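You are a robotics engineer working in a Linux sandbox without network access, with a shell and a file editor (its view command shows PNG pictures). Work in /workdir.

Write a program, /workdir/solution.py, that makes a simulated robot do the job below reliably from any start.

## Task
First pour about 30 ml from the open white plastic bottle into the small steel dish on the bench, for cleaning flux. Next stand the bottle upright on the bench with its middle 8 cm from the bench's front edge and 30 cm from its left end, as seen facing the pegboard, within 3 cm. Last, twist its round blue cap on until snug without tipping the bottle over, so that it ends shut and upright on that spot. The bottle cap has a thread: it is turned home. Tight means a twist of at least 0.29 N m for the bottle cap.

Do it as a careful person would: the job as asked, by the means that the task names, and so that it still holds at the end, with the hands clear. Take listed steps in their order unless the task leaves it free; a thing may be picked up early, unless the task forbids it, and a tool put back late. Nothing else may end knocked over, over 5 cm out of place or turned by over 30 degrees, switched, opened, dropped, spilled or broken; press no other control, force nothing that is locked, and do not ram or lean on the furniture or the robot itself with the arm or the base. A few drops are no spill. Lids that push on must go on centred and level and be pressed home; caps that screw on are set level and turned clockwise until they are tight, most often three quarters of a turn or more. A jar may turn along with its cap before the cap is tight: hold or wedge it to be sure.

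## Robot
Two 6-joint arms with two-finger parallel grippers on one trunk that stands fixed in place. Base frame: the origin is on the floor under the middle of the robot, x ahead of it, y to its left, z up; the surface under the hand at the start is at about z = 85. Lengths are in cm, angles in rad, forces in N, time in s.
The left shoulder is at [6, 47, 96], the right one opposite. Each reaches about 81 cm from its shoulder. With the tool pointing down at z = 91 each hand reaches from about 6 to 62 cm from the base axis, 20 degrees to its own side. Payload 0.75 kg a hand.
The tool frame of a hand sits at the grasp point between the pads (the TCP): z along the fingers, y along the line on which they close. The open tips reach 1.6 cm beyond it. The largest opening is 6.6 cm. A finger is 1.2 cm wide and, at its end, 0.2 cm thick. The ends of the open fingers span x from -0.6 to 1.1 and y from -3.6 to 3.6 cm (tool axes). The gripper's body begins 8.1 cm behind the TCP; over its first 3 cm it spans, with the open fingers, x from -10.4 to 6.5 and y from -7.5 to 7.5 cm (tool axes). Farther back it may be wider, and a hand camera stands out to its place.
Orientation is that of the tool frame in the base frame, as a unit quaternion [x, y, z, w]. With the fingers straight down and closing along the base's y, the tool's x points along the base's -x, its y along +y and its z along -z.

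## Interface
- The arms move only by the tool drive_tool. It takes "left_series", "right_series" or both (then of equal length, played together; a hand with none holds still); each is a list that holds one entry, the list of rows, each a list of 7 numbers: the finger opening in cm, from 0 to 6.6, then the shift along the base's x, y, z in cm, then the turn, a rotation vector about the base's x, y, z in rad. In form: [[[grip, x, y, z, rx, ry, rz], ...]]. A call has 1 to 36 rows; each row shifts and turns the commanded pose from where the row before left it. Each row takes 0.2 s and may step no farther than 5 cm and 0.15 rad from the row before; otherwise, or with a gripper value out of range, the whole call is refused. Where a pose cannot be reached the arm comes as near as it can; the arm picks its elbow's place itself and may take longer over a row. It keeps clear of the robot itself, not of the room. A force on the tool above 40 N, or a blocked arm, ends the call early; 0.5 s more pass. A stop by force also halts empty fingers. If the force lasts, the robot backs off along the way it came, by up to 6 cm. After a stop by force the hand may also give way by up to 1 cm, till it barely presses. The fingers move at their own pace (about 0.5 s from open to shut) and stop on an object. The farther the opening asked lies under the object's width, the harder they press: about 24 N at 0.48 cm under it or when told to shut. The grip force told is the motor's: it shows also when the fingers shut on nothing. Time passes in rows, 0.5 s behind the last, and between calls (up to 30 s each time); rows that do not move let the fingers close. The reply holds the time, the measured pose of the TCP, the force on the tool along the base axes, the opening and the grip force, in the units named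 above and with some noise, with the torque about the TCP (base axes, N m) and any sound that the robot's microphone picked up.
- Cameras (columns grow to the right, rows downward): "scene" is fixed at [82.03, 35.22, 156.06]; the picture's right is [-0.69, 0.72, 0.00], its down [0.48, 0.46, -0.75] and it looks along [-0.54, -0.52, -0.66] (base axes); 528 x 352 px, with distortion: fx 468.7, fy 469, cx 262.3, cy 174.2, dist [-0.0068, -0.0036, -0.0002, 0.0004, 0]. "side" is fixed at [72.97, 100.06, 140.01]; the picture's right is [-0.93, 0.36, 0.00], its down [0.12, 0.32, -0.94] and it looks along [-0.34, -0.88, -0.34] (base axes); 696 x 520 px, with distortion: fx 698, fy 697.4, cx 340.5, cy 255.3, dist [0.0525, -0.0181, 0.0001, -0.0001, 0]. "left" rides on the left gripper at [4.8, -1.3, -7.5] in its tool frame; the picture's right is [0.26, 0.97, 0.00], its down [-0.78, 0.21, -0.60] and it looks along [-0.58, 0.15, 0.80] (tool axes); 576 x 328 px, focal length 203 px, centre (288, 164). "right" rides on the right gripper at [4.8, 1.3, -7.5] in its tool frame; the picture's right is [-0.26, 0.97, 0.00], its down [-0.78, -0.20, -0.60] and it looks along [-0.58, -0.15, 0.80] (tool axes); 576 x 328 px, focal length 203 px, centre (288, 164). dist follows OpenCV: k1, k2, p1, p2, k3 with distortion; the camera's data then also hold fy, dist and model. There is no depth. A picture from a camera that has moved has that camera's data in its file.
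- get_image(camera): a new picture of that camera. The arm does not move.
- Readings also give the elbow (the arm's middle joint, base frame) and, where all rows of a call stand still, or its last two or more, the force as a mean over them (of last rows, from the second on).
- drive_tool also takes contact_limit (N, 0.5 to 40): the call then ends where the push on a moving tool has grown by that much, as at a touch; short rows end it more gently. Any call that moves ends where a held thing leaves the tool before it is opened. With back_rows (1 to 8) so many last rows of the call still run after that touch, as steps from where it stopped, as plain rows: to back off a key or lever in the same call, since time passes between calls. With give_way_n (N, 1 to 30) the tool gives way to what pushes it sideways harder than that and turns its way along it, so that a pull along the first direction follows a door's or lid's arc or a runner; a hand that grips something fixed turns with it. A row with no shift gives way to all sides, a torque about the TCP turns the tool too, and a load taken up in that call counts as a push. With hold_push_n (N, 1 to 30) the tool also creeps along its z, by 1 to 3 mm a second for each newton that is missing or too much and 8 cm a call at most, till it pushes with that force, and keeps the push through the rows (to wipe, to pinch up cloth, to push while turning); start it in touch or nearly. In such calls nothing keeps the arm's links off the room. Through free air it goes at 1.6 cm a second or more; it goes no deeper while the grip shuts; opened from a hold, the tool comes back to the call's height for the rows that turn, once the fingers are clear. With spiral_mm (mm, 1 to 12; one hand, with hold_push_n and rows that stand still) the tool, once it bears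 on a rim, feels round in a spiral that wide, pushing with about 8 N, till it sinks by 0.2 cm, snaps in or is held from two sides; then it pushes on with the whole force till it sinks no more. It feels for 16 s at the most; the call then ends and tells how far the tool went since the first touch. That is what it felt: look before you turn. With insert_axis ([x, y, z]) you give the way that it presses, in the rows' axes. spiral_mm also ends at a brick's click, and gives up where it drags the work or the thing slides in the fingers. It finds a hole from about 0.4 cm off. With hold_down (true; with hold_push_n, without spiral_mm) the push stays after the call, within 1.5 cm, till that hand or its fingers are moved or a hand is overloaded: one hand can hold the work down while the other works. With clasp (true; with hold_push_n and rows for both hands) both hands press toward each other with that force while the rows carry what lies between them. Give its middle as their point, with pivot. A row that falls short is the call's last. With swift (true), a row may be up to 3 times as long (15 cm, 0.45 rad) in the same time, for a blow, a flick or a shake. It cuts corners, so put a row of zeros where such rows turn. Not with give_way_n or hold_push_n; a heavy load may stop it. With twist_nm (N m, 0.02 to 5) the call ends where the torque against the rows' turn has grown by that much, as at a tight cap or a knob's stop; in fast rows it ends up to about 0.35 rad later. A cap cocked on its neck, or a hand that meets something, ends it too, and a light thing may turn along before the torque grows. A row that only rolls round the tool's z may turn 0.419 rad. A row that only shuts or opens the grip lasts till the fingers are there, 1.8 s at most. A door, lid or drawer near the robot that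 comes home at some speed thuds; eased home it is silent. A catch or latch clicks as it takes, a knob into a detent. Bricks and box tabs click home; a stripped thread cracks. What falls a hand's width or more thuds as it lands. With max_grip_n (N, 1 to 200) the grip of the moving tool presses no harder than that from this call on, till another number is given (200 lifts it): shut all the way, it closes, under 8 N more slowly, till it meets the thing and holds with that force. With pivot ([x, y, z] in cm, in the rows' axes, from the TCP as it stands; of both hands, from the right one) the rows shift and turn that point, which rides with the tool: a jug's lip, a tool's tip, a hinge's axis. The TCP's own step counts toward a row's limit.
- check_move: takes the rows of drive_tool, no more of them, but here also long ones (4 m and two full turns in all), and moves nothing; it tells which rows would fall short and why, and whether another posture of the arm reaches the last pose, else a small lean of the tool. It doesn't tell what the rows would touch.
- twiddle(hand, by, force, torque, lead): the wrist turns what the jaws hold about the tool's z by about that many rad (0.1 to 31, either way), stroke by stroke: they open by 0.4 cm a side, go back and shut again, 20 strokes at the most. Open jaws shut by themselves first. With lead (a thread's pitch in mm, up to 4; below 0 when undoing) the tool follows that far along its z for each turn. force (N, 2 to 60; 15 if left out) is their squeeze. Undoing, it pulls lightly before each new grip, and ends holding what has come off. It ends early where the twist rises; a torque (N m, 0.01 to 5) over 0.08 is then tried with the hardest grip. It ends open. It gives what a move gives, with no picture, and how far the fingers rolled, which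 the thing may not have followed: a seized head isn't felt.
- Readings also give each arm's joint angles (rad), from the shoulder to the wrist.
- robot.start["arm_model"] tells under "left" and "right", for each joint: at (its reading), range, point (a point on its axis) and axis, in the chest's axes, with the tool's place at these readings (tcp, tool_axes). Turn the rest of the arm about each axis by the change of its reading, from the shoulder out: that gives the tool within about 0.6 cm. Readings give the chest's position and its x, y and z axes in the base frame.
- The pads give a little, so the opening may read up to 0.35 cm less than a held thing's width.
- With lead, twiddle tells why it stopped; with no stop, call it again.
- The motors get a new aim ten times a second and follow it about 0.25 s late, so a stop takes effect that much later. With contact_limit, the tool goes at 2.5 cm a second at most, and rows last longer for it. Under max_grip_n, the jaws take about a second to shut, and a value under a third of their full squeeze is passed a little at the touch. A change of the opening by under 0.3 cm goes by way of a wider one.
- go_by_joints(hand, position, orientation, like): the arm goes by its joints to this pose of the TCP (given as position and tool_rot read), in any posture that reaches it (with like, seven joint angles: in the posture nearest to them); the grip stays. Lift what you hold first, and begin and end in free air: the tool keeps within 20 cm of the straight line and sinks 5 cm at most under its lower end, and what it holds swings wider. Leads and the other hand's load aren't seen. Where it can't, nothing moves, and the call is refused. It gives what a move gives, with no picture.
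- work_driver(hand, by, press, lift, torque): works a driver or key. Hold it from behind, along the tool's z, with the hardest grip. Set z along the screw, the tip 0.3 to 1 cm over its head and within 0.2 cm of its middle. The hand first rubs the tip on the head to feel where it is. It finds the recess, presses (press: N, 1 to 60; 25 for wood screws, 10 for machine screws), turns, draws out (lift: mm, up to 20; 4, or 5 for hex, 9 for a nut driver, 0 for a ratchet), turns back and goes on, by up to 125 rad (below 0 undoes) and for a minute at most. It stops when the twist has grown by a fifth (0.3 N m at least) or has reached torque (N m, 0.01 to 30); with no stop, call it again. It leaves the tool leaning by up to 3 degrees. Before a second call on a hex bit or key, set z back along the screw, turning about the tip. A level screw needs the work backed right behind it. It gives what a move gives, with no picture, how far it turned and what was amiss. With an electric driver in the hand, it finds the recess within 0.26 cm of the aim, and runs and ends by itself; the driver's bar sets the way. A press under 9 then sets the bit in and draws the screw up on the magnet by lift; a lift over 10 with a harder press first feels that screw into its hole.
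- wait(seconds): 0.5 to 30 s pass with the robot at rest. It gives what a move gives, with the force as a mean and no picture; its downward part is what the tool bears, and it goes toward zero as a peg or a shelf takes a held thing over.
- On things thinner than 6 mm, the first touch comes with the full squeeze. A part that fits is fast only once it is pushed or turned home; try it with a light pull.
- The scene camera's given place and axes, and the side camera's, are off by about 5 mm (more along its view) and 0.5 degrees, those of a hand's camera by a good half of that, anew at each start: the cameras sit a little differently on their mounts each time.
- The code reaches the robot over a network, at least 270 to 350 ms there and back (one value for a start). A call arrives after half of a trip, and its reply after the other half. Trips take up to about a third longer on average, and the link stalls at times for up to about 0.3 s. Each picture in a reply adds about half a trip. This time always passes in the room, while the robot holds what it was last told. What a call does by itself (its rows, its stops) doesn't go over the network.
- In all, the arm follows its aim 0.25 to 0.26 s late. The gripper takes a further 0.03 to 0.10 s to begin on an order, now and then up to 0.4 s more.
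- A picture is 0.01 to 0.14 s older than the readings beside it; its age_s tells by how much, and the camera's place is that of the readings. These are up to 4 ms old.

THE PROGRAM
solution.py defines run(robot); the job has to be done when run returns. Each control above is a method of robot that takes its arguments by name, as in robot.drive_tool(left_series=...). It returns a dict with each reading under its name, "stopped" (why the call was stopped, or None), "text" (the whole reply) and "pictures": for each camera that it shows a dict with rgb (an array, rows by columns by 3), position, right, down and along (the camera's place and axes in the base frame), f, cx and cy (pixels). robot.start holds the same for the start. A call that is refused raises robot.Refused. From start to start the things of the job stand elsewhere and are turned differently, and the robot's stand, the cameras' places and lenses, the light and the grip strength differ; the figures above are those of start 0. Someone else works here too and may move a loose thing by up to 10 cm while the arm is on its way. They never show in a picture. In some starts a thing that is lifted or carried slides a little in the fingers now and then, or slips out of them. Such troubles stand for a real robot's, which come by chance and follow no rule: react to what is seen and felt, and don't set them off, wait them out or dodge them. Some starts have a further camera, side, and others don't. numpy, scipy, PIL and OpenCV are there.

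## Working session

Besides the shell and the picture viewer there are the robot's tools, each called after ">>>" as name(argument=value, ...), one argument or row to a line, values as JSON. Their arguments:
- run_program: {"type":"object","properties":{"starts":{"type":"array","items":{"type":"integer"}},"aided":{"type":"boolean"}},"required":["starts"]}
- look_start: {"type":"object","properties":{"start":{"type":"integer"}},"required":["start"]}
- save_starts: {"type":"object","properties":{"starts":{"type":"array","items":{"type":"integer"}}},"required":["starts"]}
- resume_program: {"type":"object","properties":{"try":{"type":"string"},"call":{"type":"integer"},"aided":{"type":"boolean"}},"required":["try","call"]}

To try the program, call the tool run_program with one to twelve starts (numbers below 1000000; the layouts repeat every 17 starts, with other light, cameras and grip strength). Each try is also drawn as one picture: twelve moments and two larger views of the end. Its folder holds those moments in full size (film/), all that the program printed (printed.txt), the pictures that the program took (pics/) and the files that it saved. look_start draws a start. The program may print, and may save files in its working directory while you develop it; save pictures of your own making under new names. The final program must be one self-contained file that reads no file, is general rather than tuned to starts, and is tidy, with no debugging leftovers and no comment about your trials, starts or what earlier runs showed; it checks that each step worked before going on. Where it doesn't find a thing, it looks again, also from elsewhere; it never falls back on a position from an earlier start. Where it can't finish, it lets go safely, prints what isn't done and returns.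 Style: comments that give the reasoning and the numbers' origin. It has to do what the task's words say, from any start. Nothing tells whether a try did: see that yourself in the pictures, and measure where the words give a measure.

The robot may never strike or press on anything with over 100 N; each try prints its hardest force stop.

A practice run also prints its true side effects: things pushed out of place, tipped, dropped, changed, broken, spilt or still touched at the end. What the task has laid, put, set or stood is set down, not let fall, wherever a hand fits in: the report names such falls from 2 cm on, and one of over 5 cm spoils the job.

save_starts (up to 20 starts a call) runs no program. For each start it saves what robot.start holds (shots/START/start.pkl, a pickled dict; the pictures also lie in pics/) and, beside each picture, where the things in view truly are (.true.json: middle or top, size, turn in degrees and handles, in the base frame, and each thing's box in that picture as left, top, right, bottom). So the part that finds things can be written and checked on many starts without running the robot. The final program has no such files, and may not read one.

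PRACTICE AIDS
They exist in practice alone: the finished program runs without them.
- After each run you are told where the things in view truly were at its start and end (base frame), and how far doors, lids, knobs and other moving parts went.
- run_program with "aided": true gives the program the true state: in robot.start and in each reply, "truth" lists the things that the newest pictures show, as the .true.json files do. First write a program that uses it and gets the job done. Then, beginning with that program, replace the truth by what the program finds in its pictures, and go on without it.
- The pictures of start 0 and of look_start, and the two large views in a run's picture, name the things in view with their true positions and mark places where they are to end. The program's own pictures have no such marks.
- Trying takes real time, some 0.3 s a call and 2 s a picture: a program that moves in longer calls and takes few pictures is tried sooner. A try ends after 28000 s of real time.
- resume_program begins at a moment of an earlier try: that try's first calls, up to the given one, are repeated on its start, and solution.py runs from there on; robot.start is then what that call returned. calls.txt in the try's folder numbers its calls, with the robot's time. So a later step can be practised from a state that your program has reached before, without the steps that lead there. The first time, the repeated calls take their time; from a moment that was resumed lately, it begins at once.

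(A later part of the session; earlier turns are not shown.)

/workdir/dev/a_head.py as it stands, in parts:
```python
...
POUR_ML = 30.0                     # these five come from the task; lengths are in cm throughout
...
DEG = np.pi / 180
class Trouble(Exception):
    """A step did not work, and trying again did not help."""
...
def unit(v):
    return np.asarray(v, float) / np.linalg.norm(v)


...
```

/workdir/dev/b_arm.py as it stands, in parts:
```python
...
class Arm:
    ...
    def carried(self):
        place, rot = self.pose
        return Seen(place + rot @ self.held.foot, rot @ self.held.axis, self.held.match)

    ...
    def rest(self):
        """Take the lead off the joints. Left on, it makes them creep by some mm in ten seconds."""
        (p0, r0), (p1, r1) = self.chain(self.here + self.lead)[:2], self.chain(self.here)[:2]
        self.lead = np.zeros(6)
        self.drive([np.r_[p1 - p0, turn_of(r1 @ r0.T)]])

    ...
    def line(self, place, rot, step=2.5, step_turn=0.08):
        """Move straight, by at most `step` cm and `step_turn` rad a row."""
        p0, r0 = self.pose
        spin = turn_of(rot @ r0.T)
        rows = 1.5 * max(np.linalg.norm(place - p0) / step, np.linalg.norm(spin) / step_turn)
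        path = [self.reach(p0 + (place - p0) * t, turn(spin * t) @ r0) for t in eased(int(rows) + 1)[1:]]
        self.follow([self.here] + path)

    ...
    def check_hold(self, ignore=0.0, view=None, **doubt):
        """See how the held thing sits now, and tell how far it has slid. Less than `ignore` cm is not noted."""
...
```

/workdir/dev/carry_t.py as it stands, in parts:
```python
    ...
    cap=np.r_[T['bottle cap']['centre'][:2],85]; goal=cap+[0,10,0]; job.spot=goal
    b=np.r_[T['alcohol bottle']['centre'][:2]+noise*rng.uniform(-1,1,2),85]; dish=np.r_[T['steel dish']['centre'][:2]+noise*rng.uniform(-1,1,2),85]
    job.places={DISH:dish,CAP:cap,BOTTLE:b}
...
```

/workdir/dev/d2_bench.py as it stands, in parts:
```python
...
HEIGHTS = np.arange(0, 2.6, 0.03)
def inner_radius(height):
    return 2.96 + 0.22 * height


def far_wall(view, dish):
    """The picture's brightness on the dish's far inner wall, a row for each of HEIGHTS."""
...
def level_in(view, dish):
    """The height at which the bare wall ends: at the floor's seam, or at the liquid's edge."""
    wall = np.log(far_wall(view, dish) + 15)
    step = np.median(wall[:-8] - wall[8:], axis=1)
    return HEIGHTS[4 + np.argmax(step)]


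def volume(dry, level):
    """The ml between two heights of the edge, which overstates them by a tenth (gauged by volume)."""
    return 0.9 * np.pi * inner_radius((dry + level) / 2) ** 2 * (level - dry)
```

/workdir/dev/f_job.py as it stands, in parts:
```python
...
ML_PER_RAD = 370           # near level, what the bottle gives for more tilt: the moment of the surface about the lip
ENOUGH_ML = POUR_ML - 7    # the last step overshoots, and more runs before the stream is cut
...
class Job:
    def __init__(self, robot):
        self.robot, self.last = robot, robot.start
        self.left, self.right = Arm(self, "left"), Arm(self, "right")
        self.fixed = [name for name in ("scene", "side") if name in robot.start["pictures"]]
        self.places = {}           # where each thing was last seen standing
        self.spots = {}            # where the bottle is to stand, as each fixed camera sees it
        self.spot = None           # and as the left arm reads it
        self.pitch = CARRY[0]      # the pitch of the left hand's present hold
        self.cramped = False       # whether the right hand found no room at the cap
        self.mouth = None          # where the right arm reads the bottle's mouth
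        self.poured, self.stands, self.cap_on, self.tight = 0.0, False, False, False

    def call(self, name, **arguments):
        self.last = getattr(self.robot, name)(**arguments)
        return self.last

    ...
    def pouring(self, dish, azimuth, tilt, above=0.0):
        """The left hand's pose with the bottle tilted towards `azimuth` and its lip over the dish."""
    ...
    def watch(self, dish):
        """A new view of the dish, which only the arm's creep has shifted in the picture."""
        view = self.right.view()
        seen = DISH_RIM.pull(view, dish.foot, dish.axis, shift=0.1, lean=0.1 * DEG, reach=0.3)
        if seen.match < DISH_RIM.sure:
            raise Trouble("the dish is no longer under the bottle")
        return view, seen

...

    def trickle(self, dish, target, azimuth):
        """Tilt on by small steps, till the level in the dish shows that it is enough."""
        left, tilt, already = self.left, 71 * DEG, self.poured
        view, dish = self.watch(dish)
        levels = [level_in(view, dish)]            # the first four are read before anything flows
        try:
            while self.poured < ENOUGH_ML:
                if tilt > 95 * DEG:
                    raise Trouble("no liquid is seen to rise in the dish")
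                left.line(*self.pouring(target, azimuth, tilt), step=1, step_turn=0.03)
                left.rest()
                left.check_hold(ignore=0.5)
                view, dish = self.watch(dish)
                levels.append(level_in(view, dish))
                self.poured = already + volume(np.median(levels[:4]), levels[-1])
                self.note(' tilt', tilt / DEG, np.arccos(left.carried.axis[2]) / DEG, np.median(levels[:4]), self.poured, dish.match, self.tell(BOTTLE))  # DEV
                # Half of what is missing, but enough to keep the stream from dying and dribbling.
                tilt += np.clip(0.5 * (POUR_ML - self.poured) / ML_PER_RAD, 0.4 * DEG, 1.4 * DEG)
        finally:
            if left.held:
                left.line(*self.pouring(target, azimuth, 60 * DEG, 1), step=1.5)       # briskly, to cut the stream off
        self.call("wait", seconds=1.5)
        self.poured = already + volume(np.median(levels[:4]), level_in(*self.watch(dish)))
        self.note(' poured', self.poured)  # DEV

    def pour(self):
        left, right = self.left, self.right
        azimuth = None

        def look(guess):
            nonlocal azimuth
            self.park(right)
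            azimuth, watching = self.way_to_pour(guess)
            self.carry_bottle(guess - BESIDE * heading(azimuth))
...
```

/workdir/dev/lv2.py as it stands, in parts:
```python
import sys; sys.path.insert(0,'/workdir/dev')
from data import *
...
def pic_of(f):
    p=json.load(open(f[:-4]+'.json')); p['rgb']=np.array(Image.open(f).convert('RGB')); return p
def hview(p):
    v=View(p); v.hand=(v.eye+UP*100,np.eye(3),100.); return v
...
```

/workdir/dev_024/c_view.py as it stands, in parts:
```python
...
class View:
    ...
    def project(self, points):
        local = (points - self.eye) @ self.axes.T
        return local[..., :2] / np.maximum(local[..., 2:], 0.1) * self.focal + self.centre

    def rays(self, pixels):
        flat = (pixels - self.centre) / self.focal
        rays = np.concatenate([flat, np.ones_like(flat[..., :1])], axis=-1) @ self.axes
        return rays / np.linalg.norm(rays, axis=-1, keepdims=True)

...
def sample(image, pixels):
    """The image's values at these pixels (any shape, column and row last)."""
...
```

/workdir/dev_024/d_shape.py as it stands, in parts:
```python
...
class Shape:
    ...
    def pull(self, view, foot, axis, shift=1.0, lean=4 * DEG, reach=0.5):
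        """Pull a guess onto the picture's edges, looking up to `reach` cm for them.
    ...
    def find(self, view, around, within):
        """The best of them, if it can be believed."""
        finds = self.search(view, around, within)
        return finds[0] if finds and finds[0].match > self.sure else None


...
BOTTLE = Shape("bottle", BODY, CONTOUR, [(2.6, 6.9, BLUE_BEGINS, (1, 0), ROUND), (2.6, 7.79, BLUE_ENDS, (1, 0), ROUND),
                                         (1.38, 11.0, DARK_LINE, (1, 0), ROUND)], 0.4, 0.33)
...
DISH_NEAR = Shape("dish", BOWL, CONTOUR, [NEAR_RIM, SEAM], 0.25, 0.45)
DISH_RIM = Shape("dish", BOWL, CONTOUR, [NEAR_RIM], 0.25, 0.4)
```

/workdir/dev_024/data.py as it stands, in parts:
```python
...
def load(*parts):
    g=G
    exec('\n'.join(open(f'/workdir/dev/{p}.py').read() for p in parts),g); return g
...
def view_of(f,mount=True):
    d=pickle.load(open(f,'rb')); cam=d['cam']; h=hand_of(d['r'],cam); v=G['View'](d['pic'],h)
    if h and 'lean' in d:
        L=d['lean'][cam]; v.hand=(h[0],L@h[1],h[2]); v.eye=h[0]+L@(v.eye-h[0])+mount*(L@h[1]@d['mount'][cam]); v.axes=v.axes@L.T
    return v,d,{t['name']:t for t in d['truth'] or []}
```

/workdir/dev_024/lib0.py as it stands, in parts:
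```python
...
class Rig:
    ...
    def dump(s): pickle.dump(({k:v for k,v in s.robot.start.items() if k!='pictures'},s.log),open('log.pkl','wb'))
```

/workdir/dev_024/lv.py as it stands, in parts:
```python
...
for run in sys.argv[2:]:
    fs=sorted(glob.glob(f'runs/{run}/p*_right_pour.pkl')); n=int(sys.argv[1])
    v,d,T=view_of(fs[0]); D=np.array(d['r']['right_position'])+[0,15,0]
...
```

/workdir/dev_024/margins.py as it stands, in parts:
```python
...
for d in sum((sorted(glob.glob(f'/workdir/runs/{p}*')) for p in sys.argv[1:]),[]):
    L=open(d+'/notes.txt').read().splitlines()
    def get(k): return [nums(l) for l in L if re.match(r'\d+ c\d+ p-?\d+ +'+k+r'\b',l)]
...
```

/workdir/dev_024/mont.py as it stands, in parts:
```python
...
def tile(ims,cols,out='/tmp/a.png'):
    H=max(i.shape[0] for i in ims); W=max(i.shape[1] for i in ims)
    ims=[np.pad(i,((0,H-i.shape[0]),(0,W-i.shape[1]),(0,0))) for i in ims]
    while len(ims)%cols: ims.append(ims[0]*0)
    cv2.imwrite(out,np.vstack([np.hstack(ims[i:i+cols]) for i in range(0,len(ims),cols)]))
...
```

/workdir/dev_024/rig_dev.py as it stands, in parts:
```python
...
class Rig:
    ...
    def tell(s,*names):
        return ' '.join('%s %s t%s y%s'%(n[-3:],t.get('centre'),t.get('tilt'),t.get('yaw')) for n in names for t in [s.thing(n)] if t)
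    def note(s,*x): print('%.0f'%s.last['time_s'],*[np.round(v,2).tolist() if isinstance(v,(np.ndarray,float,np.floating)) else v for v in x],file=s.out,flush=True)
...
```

View /tmp/a.png

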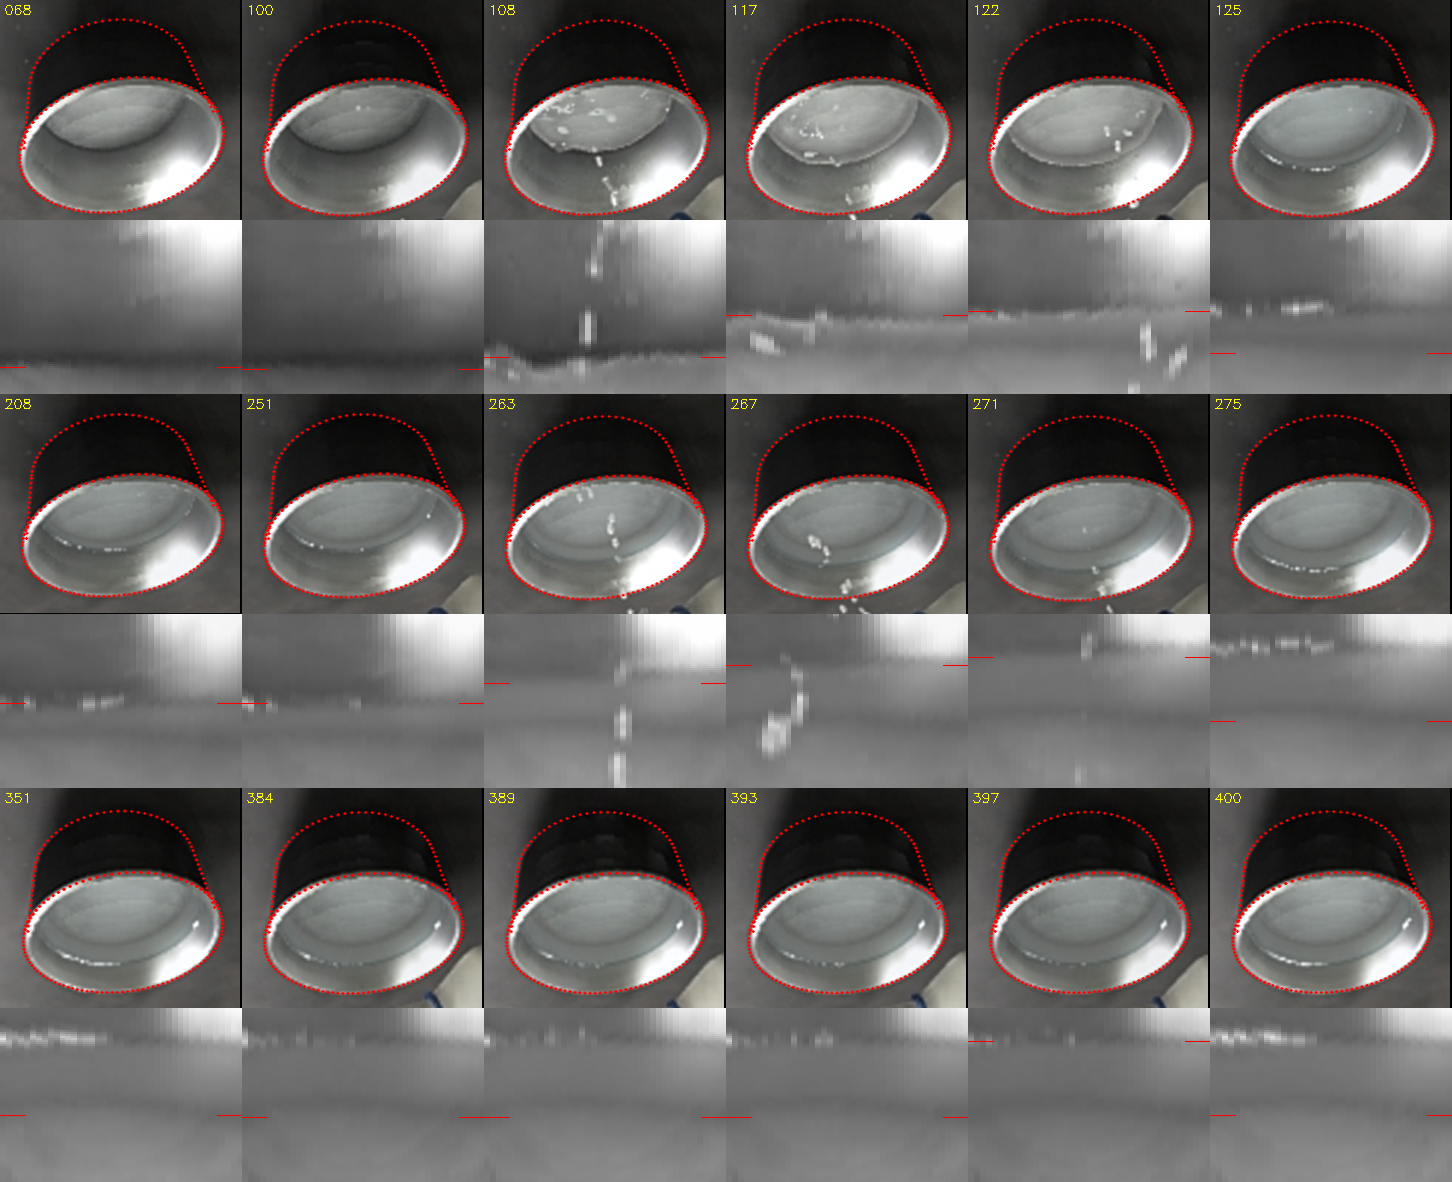

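```bash
cd /workdir && cat > dev/strips.py <<'E'
import sys,os,re; sys.path.insert(0,'/workdir/dev')
from lv2 import *
def wall_rgb(p,v,dish):
    away = unit(np.cross(np.cross(dish.axis, dish.foot - v.eye), dish.axis))
    angles = np.linspace(-50, 50, 41)[:, None] * DEG
    radial = np.cos(angles) * away + np.sin(angles) * np.cross(dish.axis, away)
    points = dish.foot + inner_radius(HEIGHTS)[:, None, None] * radial + HEIGHTS[:, None, None] * dish.axis
    return sample(np.asarray(p['rgb'],np.float32), v.project(points))
out=pickle.load(open('/tmp/strips.pkl','rb')) if os.path.exists('/tmp/strips.pkl') else {}
for d in sorted(glob.glob('runs/0[2-9]*')):
    run=d[5:]
    if run in out or run[:3] in('020',) : continue
    fs=sorted(glob.glob(d+'/p*_right_pour.pkl')); seq=[]
    try:
        if fs:
            v,dd,T=view_of(fs[0]); dish=DISH_NEAR.find(v,np.array(T['steel dish']['centre']),13)
            for f in fs:
                v,dd,T=view_of(f); dish=DISH_RIM.pull(v,dish.foot,dish.axis,shift=0.1,lean=0.1*DEG,reach=0.3)
                if dish.match<0.4: break
                seq.append(dict(w=wall_rgb(dd['pic'],v,dish),tilt=np.degrees(np.arccos(dd['held']['left'][1][2])) if dd['held']['left'] else None,true=T.get('alcohol bottle',{}).get('tilt')))
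        elif run[:3]>='035' and not os.path.exists(d+'/notes.txt'):
            fs=sorted(glob.glob(d+'/pics/*_right.png'))[2:]; dish=None
            for f in fs:
                p=pic_of(f); v=hview(p)
                if dish is None:
                    c=v.eye+v.rays(np.array([288.,85]))*24; dish=DISH_NEAR.find(v,c,13); eye=v.eye; k=0
                    if dish is None: continue
                if np.linalg.norm(v.eye-eye)>1.5: break
                if k and int(os.path.basename(f)[:3])>last+25: break
                last=int(os.path.basename(f)[:3])
                dish=DISH_RIM.pull(v,dish.foot,dish.axis,shift=0.1,lean=0.1*DEG,reach=0.3); k+=1
                if k>3: seq.append(dict(w=wall_rgb(p,v,dish),tilt=None,true=None))
    except Exception as e: print(run,e)
    if len(seq)>6: out[run]=seq
print(len(out),[ (r[:3]+r[9:],len(s)) for r,s in out.items()])
pickle.dump(out,open('/tmp/strips.pkl','wb'))
E
time python3 dev/strips.py
```

```text
65 [('02114', 16), ('0212', 14), ('0213', 14), ('0221', 11), ('02211', 15), ('02213', 16), ('02215', 12), ('0226', 13), ('0227', 11), ('0230', 15), ('02310', 13), ('02312', 13), ('02314', 17), ('02316', 14), ('0234', 14), ('0235', 13), ('0236', 13), ('0237', 12), ('0238', 14), ('0239', 14), ('024101', 16), ('024102', 14), ('024103', 11), ('024104', 14), ('024106', 14), ('024107', 13), ('024108', 13), ('024109', 10), ('024110', 14), ('024111', 14), ('024112', 14), ('025204', 14), ('025205', 11), ('025207', 13), ('025210', 13), ('025212', 15), ('025213', 13), ('025215', 15), ('025216', 14), ('025217', 16), ('025218', 15), ('025219', 12), ('025220', 14), ('034221', 15), ('034222', 11), ('034223', 14), ('034224', 13), ('034225', 14), ('034226', 12), ('034227', 12), ('034228', 11), ('034229', 15), ('034230', 15), ('035300', 14),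 ('035301', 14), ('035302', 16), ('035303', 15), ('035304', 12), ('035305', 16), ('035306', 15), ('035307', 12), ('035308', 13), ('035309', 13), ('035310', 14), ('035311', 13)]
real	3m22.020s
user	3m4.692s
sys	0m8.930s
```

```bash
cd /workdir && cat > dev/st1.py <<'E'
import pickle,numpy as np,cv2,sys
sys.path.insert(0,'dev'); from mont import tile
S=pickle.load(open('/tmp/strips.pkl','rb')); H=np.arange(0,2.6,.03)
def prof(w):
    L=np.log(w.mean(2)+15); return np.median(L[:-8]-L[8:],axis=1)
rows=[]
for run,seq in S.items():
    out=[]
    for k in (-3,-2,-1):
        s=prof(seq[k]['w']); h=H[4:-4]; i=np.argmax(s); far=abs(h-h[i])>0.3; j=np.argmax(np.where(far,s,-9))
        out.append((h[i],s[i],h[j],s[j]))
    rows.append((out[-1][3]/out[-1][1],run,out))
rows.sort(reverse=True)
for r,run,o in rows[:14]: print(run,' | '.join('%.2f:%.3f vs %.2f:%.3f'%x for x in o))
print('worst in-loop',sorted([(round(o[k][3]/o[k][1],2),run,k) for r,run,o in rows for k in(0,1)],reverse=True)[:10])
ims=[]
for r,run,o in rows[:10]:
    seq=S[run]; dry=np.mean([np.log(s['w']+15) for s in seq[1:4]],0)
    for k in(-2,-1):
        w=seq[k]['w']; d=np.log(w+15)-dry
        a=np.clip(w[::-1,:,::-1]*1.3,0,255); g=d.mean(2); b=np.dstack([np.clip(128+300*(g-np.median(g[-15:])),0,255)[::-1]]*3)
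        c=d[...,1:].mean(2)-d[...,0]; c=np.dstack([np.clip(100+1200*c,0,255)[::-1]]*3)
        im=cv2.resize(np.hstack([a,b,c]).astype(np.uint8),None,fx=3,fy=3,interpolation=cv2.INTER_NEAREST); cv2.putText(im,run,(4,14),0,.45,(0,255,255),1); ims.append(im)
tile(ims,4)
E
python3 dev/st1.py
```

```text
024_start103 1.14:0.314 vs 0.63:0.137 | 1.35:0.307 vs 0.15:0.076 | 1.53:0.169 vs 0.81:0.140
024_start110 1.17:0.438 vs 0.66:0.128 | 1.32:0.353 vs 0.72:0.103 | 1.50:0.214 vs 0.81:0.163
035_start300 1.14:0.260 vs 0.69:0.121 | 1.35:0.162 vs 0.69:0.110 | 1.56:0.195 vs 0.81:0.133
023_start5 1.23:0.385 vs 0.57:0.078 | 1.38:0.356 vs 0.66:0.096 | 1.47:0.132 vs 0.75:0.088
035_start301 1.17:0.310 vs 0.54:0.121 | 1.23:0.311 vs 0.60:0.126 | 0.60:0.110 vs 1.32:0.073
023_start16 1.11:0.323 vs 0.21:0.065 | 1.32:0.305 vs 0.69:0.072 | 1.38:0.190 vs 0.78:0.123
035_start302 1.17:0.301 vs 0.60:0.087 | 1.35:0.370 vs 0.75:0.098 | 1.47:0.215 vs 0.78:0.136
025_start210 1.44:0.462 vs 0.15:0.072 | 1.59:0.284 vs 0.72:0.068 | 1.47:0.105 vs 0.93:0.065
024_start112 1.20:0.262 vs 0.57:0.121 | 1.41:0.407 vs 0.66:0.092 | 1.53:0.152 vs 0.81:0.093
025_start218 1.11:0.298 vs 0.45:0.071 | 1.35:0.345 vs 0.69:0.078 | 1.56:0.204 vs 0.87:0.123
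034_start221 1.17:0.227 vs 0.57:0.071 | 1.35:0.173 vs 0.60:0.098 | 1.47:0.123 vs 0.72:0.074
023_start9 1.02:0.359 vs 0.42:0.046 | 1.32:0.268 vs 0.72:0.080 | 1.47:0.185 vs 0.78:0.105
022_start1 1.20:0.391 vs 0.66:0.061 | 1.38:0.314 vs 0.54:0.061 | 1.47:0.210 vs 0.87:0.116
023_start8 1.32:0.334 vs 0.72:0.105 | 1.41:0.358 vs 0.72:0.102 | 1.53:0.227 vs 0.84:0.121
worst in-loop [(np.float32(0.68), '035_start300', 1), (np.float32(0.57), '034_start222', 1), (np.float32(0.57), '034_start221', 1), (np.float32(0.55), '024_start102', 1), (np.float32(0.48), '025_start213', 0), (np.float32(0.46), '035_start300', 0), (np.float32(0.46), '024_start112', 0), (np.float32(0.45), '035_start303', 0), (np.float32(0.44), '024_start103', 0), (np.float32(0.4), '035_start301', 1)]
```

View /tmp/a.png

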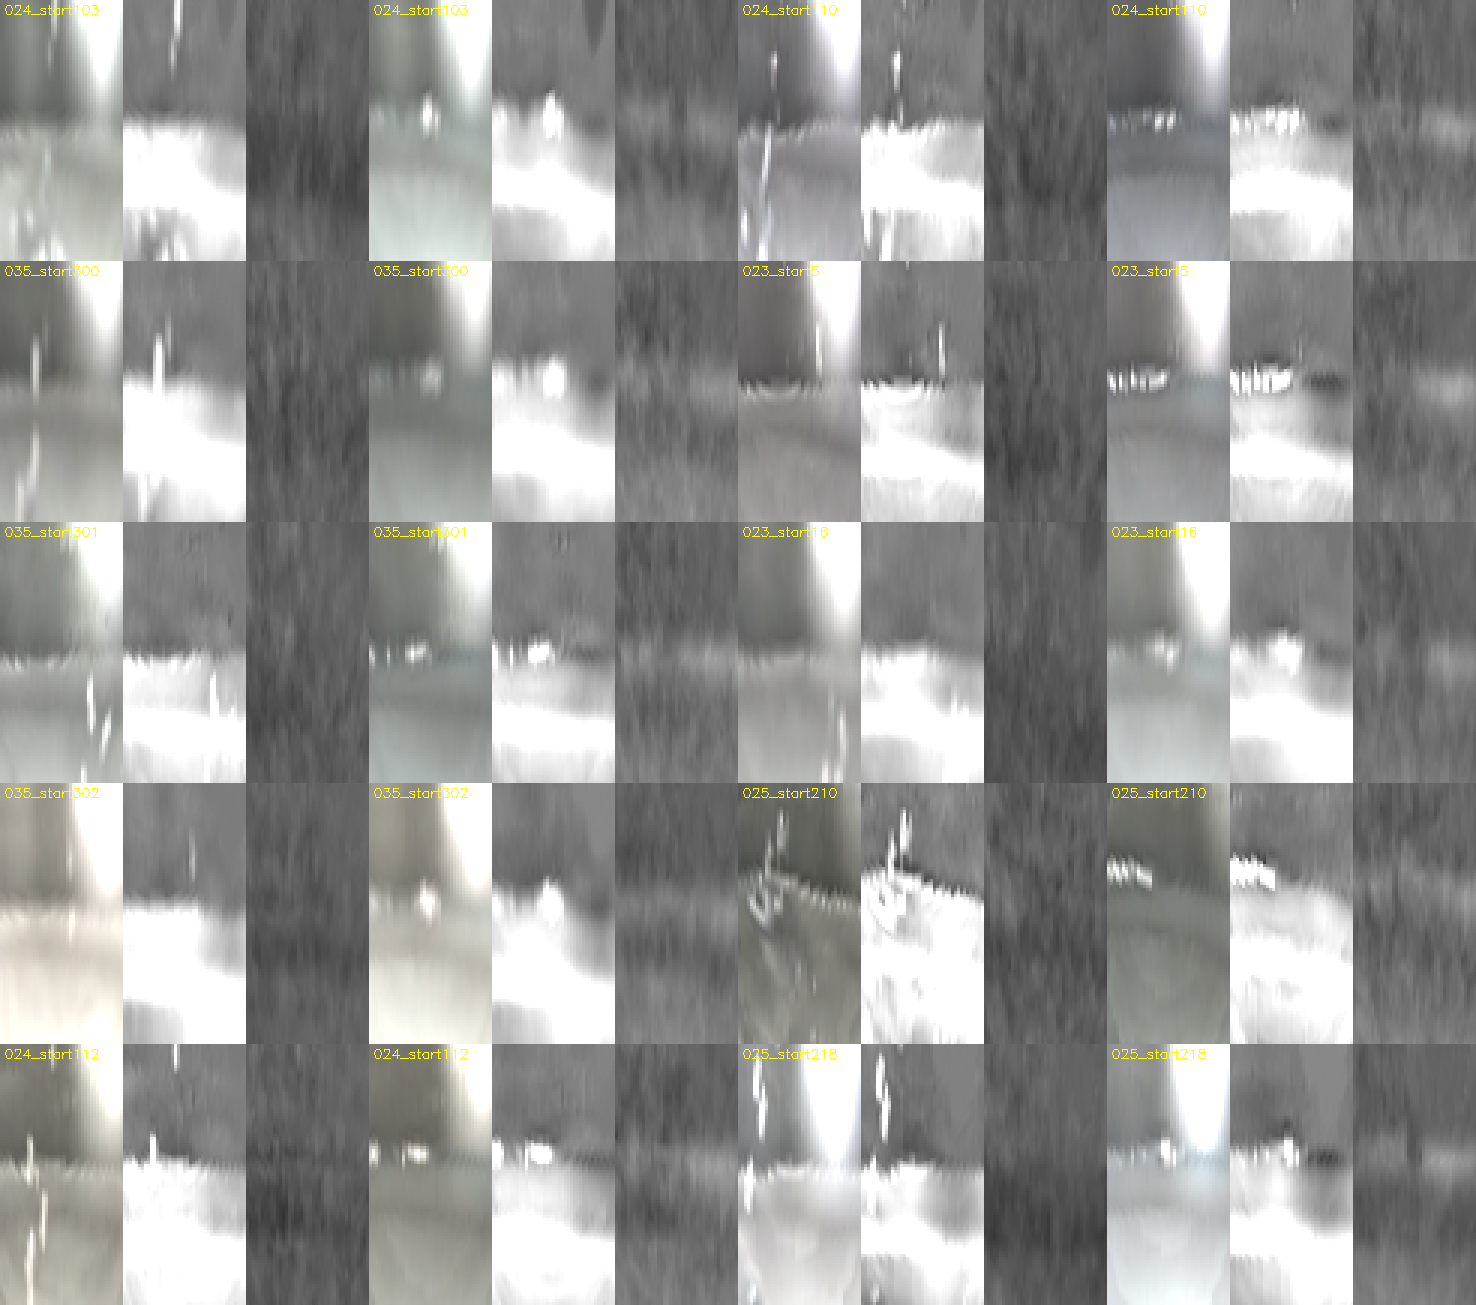

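```bash
cd /workdir && cat > dev/st2.py <<'E'
import pickle,numpy as np,sys
S=pickle.load(open('/tmp/strips.pkl','rb')); H=np.arange(0,2.6,.03); h=H[4:-4]
def old(w):
    L=np.log(w.mean(2)+15); return np.median(L[:-8]-L[8:],axis=1)
def dark(w,n=25):
    L=np.log(w.mean(2)+15); c=np.argsort(np.median(L[50:],axis=0))[:n]; L=L[:,c]; return np.median(L[:-8]-L[8:],axis=1)
for name,f in (('old',old),('dark25',dark),('dark21',lambda w:dark(w,21)),('dark29',lambda w:dark(w,29))):
    below=[];above=[];diff=[];fin=[]
    for run,seq in S.items():
        for k,s in enumerate(seq):
            o=old(s['w']); t=h[np.argmax(o)]
            if run=='035_start301' and k==len(seq)-1: t=1.32
            p=f(s['w']); near=abs(h-t)<=0.2; e=p[near].max(); hh=h[near][np.argmax(p[near])]
            (fin if k==len(seq)-1 else diff).append(hh-t)
            if (h<t-0.3).any(): below.append((p[h<t-0.3].max()/e,run[:3]+run[9:],k-len(seq)))
            above.append((p[h>t+0.3].max()/e,run[:3]+run[9:],k-len(seq),round(t,2),round(h[h>t+0.3][np.argmax(p[h>t+0.3])],2)))
    fm=lambda L:[(round(float(x[0]),2),)+tuple(map(str,x[1:])) for x in sorted(L,reverse=True)[:6]]
    print(name,'\n below',fm(below),'\n above',fm(above),'\n shift loop %.3f±%.3f final %.3f±%.3f'%(np.mean(diff),np.std(diff),np.mean(fin),np.std(fin)))
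E
python3 dev/st2.py
```

```text
old 
 below [(1.5, '035301', '-1'), (0.94, '024106', '-8'), (0.93, '024106', '-13'), (0.89, '024106', '-11'), (0.87, '024108', '-7'), (0.87, '024106', '-12')] 
 above [(0.96, '0236', '-12', '0.12', '0.48'), (0.83, '024107', '-6', '0.15', '0.48'), (0.57, '02314', '-6', '0.3', '0.63'), (0.56, '035308', '-6', '0.15', '0.48'), (0.55, '0236', '-8', '0.21', '0.54'), (0.55, '0236', '-7', '0.21', '0.54')] 
 shift loop 0.000±0.000 final -0.000±0.000
dark25 
 below [(1.25, '0236', '-5'), (1.03, '025210', '-6'), (0.79, '024108', '-7'), (0.73, '035301', '-1'), (0.68, '0236', '-13'), (0.67, '034227', '-6')] 
 above [(1.3, '02314', '-6', '0.3', '0.63'), (1.2, '0236', '-12', '0.12', '0.51'), (1.18, '035308', '-6', '0.15', '0.48'), (0.82, '024107', '-6', '0.15', '0.48'), (0.71, '0236', '-6', '0.33', '0.63'), (0.7, '0236', '-8', '0.21', '0.54')] 
 shift loop 0.011±0.038 final 0.027±0.045
dark21 
 below [(1.19, '0236', '-5'), (0.81, '024108', '-7'), (0.74, '024106', '-12'), (0.74, '024106', '-13'), (0.71, '024106', '-7'), (0.66, '034227', '-6')] 
 above [(1.4, '02314', '-6', '0.3', '0.63'), (1.28, '035308', '-6', '0.15', '0.51'), (1.22, '0236', '-12', '0.12', '0.51'), (0.83, '024107', '-6', '0.15', '0.48'), (0.73, '02213', '-6', '0.12', '0.45'), (0.7, '0236', '-7', '0.21', '0.54')] 
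 shift loop 0.012±0.038 final 0.023±0.049
dark29 
 below [(1.43, '0236', '-5'), (1.04, '025210', '-6'), (0.81, '035301', '-1'), (0.76, '0236', '-13'), (0.74, '024106', '-12'), (0.74, '024106', '-13')] 
 above [(1.19, '035308', '-6', '0.15', '0.48'), (1.18, '0236', '-12', '0.12', '0.54'), (0.98, '02314', '-6', '0.3', '0.63'), (0.75, '024107', '-6', '0.15', '0.48'), (0.7, '0236', '-8', '0.21', '0.54'), (0.67, '0236', '-7', '0.21', '0.54')] 
 shift loop 0.010±0.035 final 0.025±0.045
```

```bash
cd /workdir && cat > dev/st3.py <<'E'
import pickle,numpy as np,sys
S=pickle.load(open('/tmp/strips.pkl','rb')); H=np.arange(0,2.6,.03); h=H[4:-4]
def dark(w,n=25):
    L=np.log(w.mean(2)+15); c=np.argsort(np.median(L[50:],axis=0))[:n]; L=L[:,c]; return np.median(L[:-8]-L[8:],axis=1)
def level(w,th=0.5,n=25):
    p=dark(w,n); top=np.flatnonzero(p>th*p.max())[-1]; lo=max(top-8,0); return h[lo+np.argmax(p[lo:top+1])]
for n in (21,25):
  above=[];below=[]
  for run,seq in S.items():
    for k,s in enumerate(seq):
        p=dark(s['w'],n); t=level(s['w'],0.5,n); e=p[h==t][0]; m=h>t+0.3
        above.append((round(float(p[m].max()/p.max()),2),run[:3]+run[9:],k-len(seq),round(float(t),2),round(float(h[m][np.argmax(p[m])]),2))); below.append((round(float(e/p.max()),2),run[:3]+run[9:],k-len(seq),round(float(t),2)))
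  print(n,sorted(above,reverse=True)[:8],'\n',sorted(below)[:8])
for run,seq in S.items():
    L=[level(s['w']) for s in seq]
    d=np.median(L[:4]); V=[0.9*np.pi*(2.96+.22*(d+l)/2)**2*(l-d) for l in L]
    print(run[:3]+run[9:],'%.2f'%d,' '.join('%d'%round(v) for v in V))
E
python3 dev/st3.py
```

```text
21 [(0.37, '024109', -5, 0.33, 0.63), (0.3, '024104', -7, 0.36, 0.72), (0.25, '0226', -6, 0.18, 0.51), (0.16, '035308', -13, 0.42, 2.37), (0.16, '024107', -13, 0.51, 2.43), (0.16, '0230', -6, 0.42, 2.46), (0.14, '0221', -1, 1.53, 2.46), (0.12, '0221', -11, 0.54, 2.46)] 
 [(0.73, '02213', -6, 0.45), (0.87, '024107', -6, 0.45), (0.9, '024104', -7, 0.36), (0.96, '0226', -6, 0.18), (0.97, '035311', -6, 0.51), (0.98, '024109', -5, 0.33), (0.99, '034227', -6, 0.57), (1.0, '02114', -16, 0.51)]
25 [(0.37, '024109', -5, 0.33, 0.63), (0.21, '024104', -7, 0.36, 0.69), (0.17, '035308', -13, 0.36, 2.37), (0.15, '0226', -6, 0.21, 0.54), (0.13, '024107', -13, 0.51, 2.43), (0.12, '024106', -2, 1.47, 2.43), (0.12, '0239', -5, 0.45, 0.78), (0.11, '0238', -6, 0.39, 0.72)] 
 [(0.68, '02213', -6, 0.48), (0.82, '024107', -6, 0.48), (0.94, '024104', -7, 0.36), (0.95, '0235', -6, 0.45), (0.95, '034227', -6, 0.54), (0.97, '025210', -6, 0.66), (0.98, '024109', -5, 0.33), (1.0, '02114', -16, 0.48)]
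02114 0.48 0 0 0 0 1 0 1 0 0 0 5 13 21 25 27 32
0212 0.48 1 0 -2 0 -2 -2 -2 -1 3 13 21 24 28 27
0213 0.54 0 0 0 0 1 0 0 0 2 15 19 23 27 34
0221 0.54 0 -1 0 0 -1 -1 4 13 19 25 28
02211 0.51 0 0 0 0 0 0 0 -1 0 2 10 18 20 26 32
02213 0.42 1 0 0 0 1 0 1 -1 -2 -1 2 0 11 22 25 32
02215 0.48 0 0 0 0 -1 -1 0 6 15 22 25 28
0226 0.38 1 0 -1 0 0 -1 -1 -4 10 17 25 28 32
0227 0.49 0 0 0 -1 0 0 9 18 20 25 31
0230 0.51 0 0 0 0 0 0 0 0 0 -2 10 15 19 26 31
02310 0.45 1 0 0 0 0 -1 0 -1 4 6 14 26 29
02312 0.42 1 0 0 0 1 0 0 0 1 12 17 23 28
02314 0.49 0 0 0 0 0 0 0 0 -1 -1 -1 1 12 17 22 28 32
02316 0.48 1 -1 0 0 0 -1 -1 -1 -2 -2 6 17 24 26
0234 0.49 1 0 0 0 0 0 0 0 -1 4 13 22 25 30
0235 0.48 0 0 0 -1 -1 -1 -1 -1 3 16 22 25 30
0236 0.48 2 1 -1 -1 -2 -2 -2 2 2 17 21 24 30
0237 0.48 0 0 0 0 0 0 2 14 18 20 27 31
0238 0.53 0 0 0 0 0 0 0 0 -4 9 18 22 25 30
0239 0.48 0 -1 0 0 0 0 -1 -1 -1 -1 9 15 25 31
024101 0.49 0 0 0 -1 -1 -2 -3 -1 0 -2 -3 15 15 22 27 32
024102 0.48 0 0 0 0 0 0 0 -1 0 -1 8 17 21 28
024103 0.54 0 0 1 0 0 0 1 6 17 24 28
024104 0.53 0 0 0 0 0 0 0 -4 1 16 22 24 26 33
024106 0.55 0 0 -1 0 1 0 0 0 0 12 21 23 26 25
024107 0.51 0 0 0 -1 -1 -1 -2 -1 6 15 18 29 33
024108 0.51 0 0 0 -1 1 0 -1 -4 1 16 22 26 34
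024109 0.45 1 0 -1 0 0 -3 11 19 24 23
024110 0.51 0 0 0 0 -1 -1 0 0 0 0 12 18 23 27
024111 0.48 0 0 0 0 0 0 0 0 0 0 11 18 25 31
024112 0.48 1 0 0 -1 -1 -1 -1 -1 2 12 17 22 26 34
025204 0.51 0 0 0 0 0 1 0 0 0 -1 9 18 24 29
025205 0.48 1 0 -1 0 0 0 2 16 19 23 29
025207 0.51 0 -1 0 0 -1 -1 -1 0 1 12 17 28 35
025210 0.67 0 0 0 0 0 0 0 0 3 14 21 25 26
025212 0.57 0 0 0 0 0 -1 0 -1 -1 -1 7 13 19 26 29
025213 0.48 0 0 1 -1 -1 0 0 0 -2 8 20 25 32
025215 0.48 0 -1 0 0 0 0 -1 -2 -1 -2 11 15 21 25 29
025216 0.51 0 0 0 0 0 -1 -1 0 -2 6 16 18 25 28
025217 0.36 1 -1 -2 1 -2 -2 -2 -2 -2 -1 0 2 15 22 25 28
025218 0.51 0 0 0 0 0 0 0 -1 -1 -2 7 12 18 26 30
025219 0.46 0 0 0 0 0 0 0 8 14 18 22 28
025220 0.48 0 0 0 -1 -1 -1 0 -1 -1 -2 6 17 22 26
034221 0.43 1 0 0 0 0 0 0 -1 -1 0 5 15 20 26 31
034222 0.51 0 0 0 0 1 1 10 19 22 26 27
034223 0.48 0 -1 1 0 0 -1 0 -1 6 14 17 23 29 34
034224 0.51 0 0 0 0 0 0 0 0 0 14 18 25 30
034225 0.43 0 0 0 0 0 0 -1 -1 -2 4 14 21 25 30
034226 0.39 1 0 0 0 -1 -1 -1 2 11 16 23 29
034227 0.53 0 0 0 0 0 1 0 -4 9 19 27 27
034228 0.42 2 1 -1 -1 1 1 4 13 19 27 32
034229 0.48 0 0 0 0 -1 -2 -2 -1 0 3 16 21 22 25 32
034230 0.54 -1 0 0 0 -1 -1 -1 -1 -5 1 11 18 22 29 32
035300 0.51 1 0 0 0 0 1 -1 -1 0 8 15 18 25 30
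035301 0.41 1 0 0 0 0 0 0 0 0 2 16 22 24 27
035302 0.43 0 0 0 0 0 0 0 0 0 -1 -1 4 14 20 27 30
035303 0.49 0 0 0 0 0 0 0 0 0 0 2 14 19 25 29
035304 0.48 1 -1 0 0 0 -1 -2 -1 7 15 25 29
035305 0.42 0 0 0 0 0 0 -1 -1 -1 0 3 15 21 22 26 34
035306 0.45 0 0 0 -1 -1 -1 -1 -1 0 -1 8 16 22 26 33
035307 0.48 0 1 0 0 0 0 8 12 19 23 28 31
035308 0.36 0 1 0 0 1 1 1 2 5 17 22 26 30
035309 0.45 0 0 1 0 0 0 0 0 0 11 20 24 31
035310 0.42 0 -1 0 0 -1 -1 -1 -1 -1 3 16 22 23 30
035311 0.48 0 1 0 -1 -1 -2 -1 4 9 15 21 25 32
```

```bash
cd /workdir && python3 - <<'E'
import sys; sys.path.insert(0,'dev'); from sub import sub
sub('dev/d2_bench.py',[
("""    wall = np.log(far_wall(view, dish) + 15)
    step = np.median(wall[:-8] - wall[8:], axis=1)
    return HEIGHTS[4 + np.argmax(step)]
""","""    wall = np.log(far_wall(view, dish) + 15)
    # Both are brighter than the wall, but not where that gleams, so the darker columns are read.
    wall = wall[:, np.argsort(np.median(wall[HEIGHTS >= 1.5], axis=0))[:25]]
    step = np.median(wall[:-8] - wall[8:], axis=1)
    # The seam also shows through calm liquid, so the highest clear step counts.
    top = np.flatnonzero(step >= step.max() - 0.5 * abs(step.max()))[-1]
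    low = max(top - 8, 0)
    return HEIGHTS[4 + low + np.argmax(step[low:top + 1])]
""")])
s=open('dev/f_job.py').read()
a=s.index("    def trickle(self"); b=s.index("    def pour(self)")
s=s[:a]+'''    def gauge(self, dish):
        """Read how much the dish holds. Gives the dish as seen now."""
        view, dish = self.watch(dish)
        self.levels.append(level_in(view, dish))
        self.poured = volume(np.median(self.levels[:4]), self.levels[-1])      # nothing flows before the fifth look
        return dish

    def trickle(self, dish, target, azimuth):
        """Tilt on by small steps, till the level in the dish shows that it is enough."""
        left, tilt = self.left, 71 * DEG
        dish = self.gauge(dish)
        try:
            while self.poured < ENOUGH_ML:
                if tilt > 95 * DEG:
                    raise Trouble("no liquid is seen to rise in the dish")
                left.line(*self.pouring(target, azimuth, tilt), step=1, step_turn=0.03)
                left.rest()
                left.check_hold(ignore=0.5)
                dish = self.gauge(dish)
                self.note(' tilt', tilt / DEG, np.arccos(left.carried.axis[2]) / DEG, self.levels[-1], self.poured, dish.match, self.tell(BOTTLE))  # DEV
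                # Half of what is missing, but enough to keep the stream from dying and dribbling.
                tilt += np.clip(0.5 * (POUR_ML - self.poured) / ML_PER_RAD, 0.4 * DEG, 1.4 * DEG)
        finally:
            if left.held:
                left.line(*self.pouring(target, azimuth, 60 * DEG, 1), step=1.5)       # briskly, to cut the stream off
        self.call("wait", seconds=1.5)
        self.gauge(dish)
        self.note(' poured', self.poured)  # DEV

'''+s[b:]
s=s.replace("""        self.poured, self.stands,""","""        self.levels = []           # all readings of the level in the dish
        self.poured, self.stands,""")
open('dev/f_job.py','w').write(s)
E
ls runs/035_start303/pics | grep png | tr '\n' ' ' | tail -c 1500; echo; sed -n '185,260p' runs/035_start303/calls.txt | awk '{printf "%s:%s:%s ",$1,$2,substr($4,1,3)}'
```

```text
000_left.png 000_right.png 000_scene.png 000_side.png 002_left.png 004_right.png 005_scene.png 006_side.png 010_left.png 011_scene.png 013_left.png 017_left.png 020_left.png 022_left.png 024_left.png 027_left.png 029_left.png 031_left.png 043_left.png 047_right.png 053_left.png 054_right.png 057_left.png 059_right.png 060_right.png 064_left.png 065_right.png 068_left.png 069_right.png 073_left.png 074_right.png 077_left.png 078_right.png 082_left.png 083_right.png 086_left.png 087_right.png 091_left.png 092_right.png 095_left.png 096_right.png 100_left.png 101_right.png 104_left.png 105_right.png 109_left.png 110_right.png 113_left.png 114_right.png 117_left.png 118_right.png 122_right.png 129_right.png 141_left.png 152_left.png 157_scene.png 159_left.png 160_scene.png 162_left.png 165_left.png 168_left.png 170_left.png 173_right.png 176_right.png 179_right.png 182_right.png 194_right.png 196_right.png 199_right.png 201_right.png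 206_right.png 210_right.png 221_scene.png 224_left.png 225_scene.png 228_left.png 231_left.png 233_left.png 235_left.png 240_right.png 258_scene.png 260_left.png 261_scene.png 264_left.png 267_left.png 269_left.png 271_left.png 274_right.png 277_right.png 279_right.png 282_right.png 295_right.png 297_right.png 299_right.png 301_right.png 305_right.png 311_right.png 320_right.png 330_right.png 337_right.png 348_right.png 355_right.png 362_right.png 376_right.png 381_right.png 385_right.png 387_right.png 397_right.png 400_left.png 405_scene.png 
185:302.6:dri 186:304.3:dri 187:305.5:dri 188:306.9:dri 189:309.6:dri 190:316.2:dri 191:316.5:get 192:322.4:dri 193:326.8:dri 194:327.1:get 195:328.7:get 196:331.3:dri 197:333.4:dri 198:333.7:get 199:336.3:dri 200:338.3:dri 201:338.6:get 202:342.0:dri 203:342.3:get 204:344.5:dri 205:344.8:get 206:346.1:dri 207:348.5:dri 208:356.6:dri 209:356.9:get 210:360.2:dri 211:363.8:dri 212:367.2:dri 213:369.3:dri 214:371.3:dri 215:372.3:dri 216:373.4:dri 217:374.4:dri 218:375.5:dri 219:376.9:dri 220:382.6:dri 221:384.0:dri 222:386.6:dri 223:388.5:dri 224:395.2:dri 225:395.5:get 226:400.4:dri 227:400.7:get 228:402.8:get 229:405.4:dri 230:407.6:dri 231:407.9:get 232:410.4:dri 233:412.4:dri 234:412.8:get 235:415.9:dri 236:416.2:get 237:418.5:dri 238:418.9:get 239:420.1:dri 240:423.4:dri 241:423.7:get 242:427.9:dri 243:428.2:get 244:433.5:dri 245:433.8:get 246:435.9:dri 247:437.9:dri 248:438.3:get 249:439.6:dri 250:440.6:dri 251:441.7:dri 252:442.7:dri 253:443.7:dri 254:444.7:dri 255:445.8:dri 256:446.8:dri 257:447.8:dri 258:449.9:dri 259:451.9:dri 260:452.2:get 
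```

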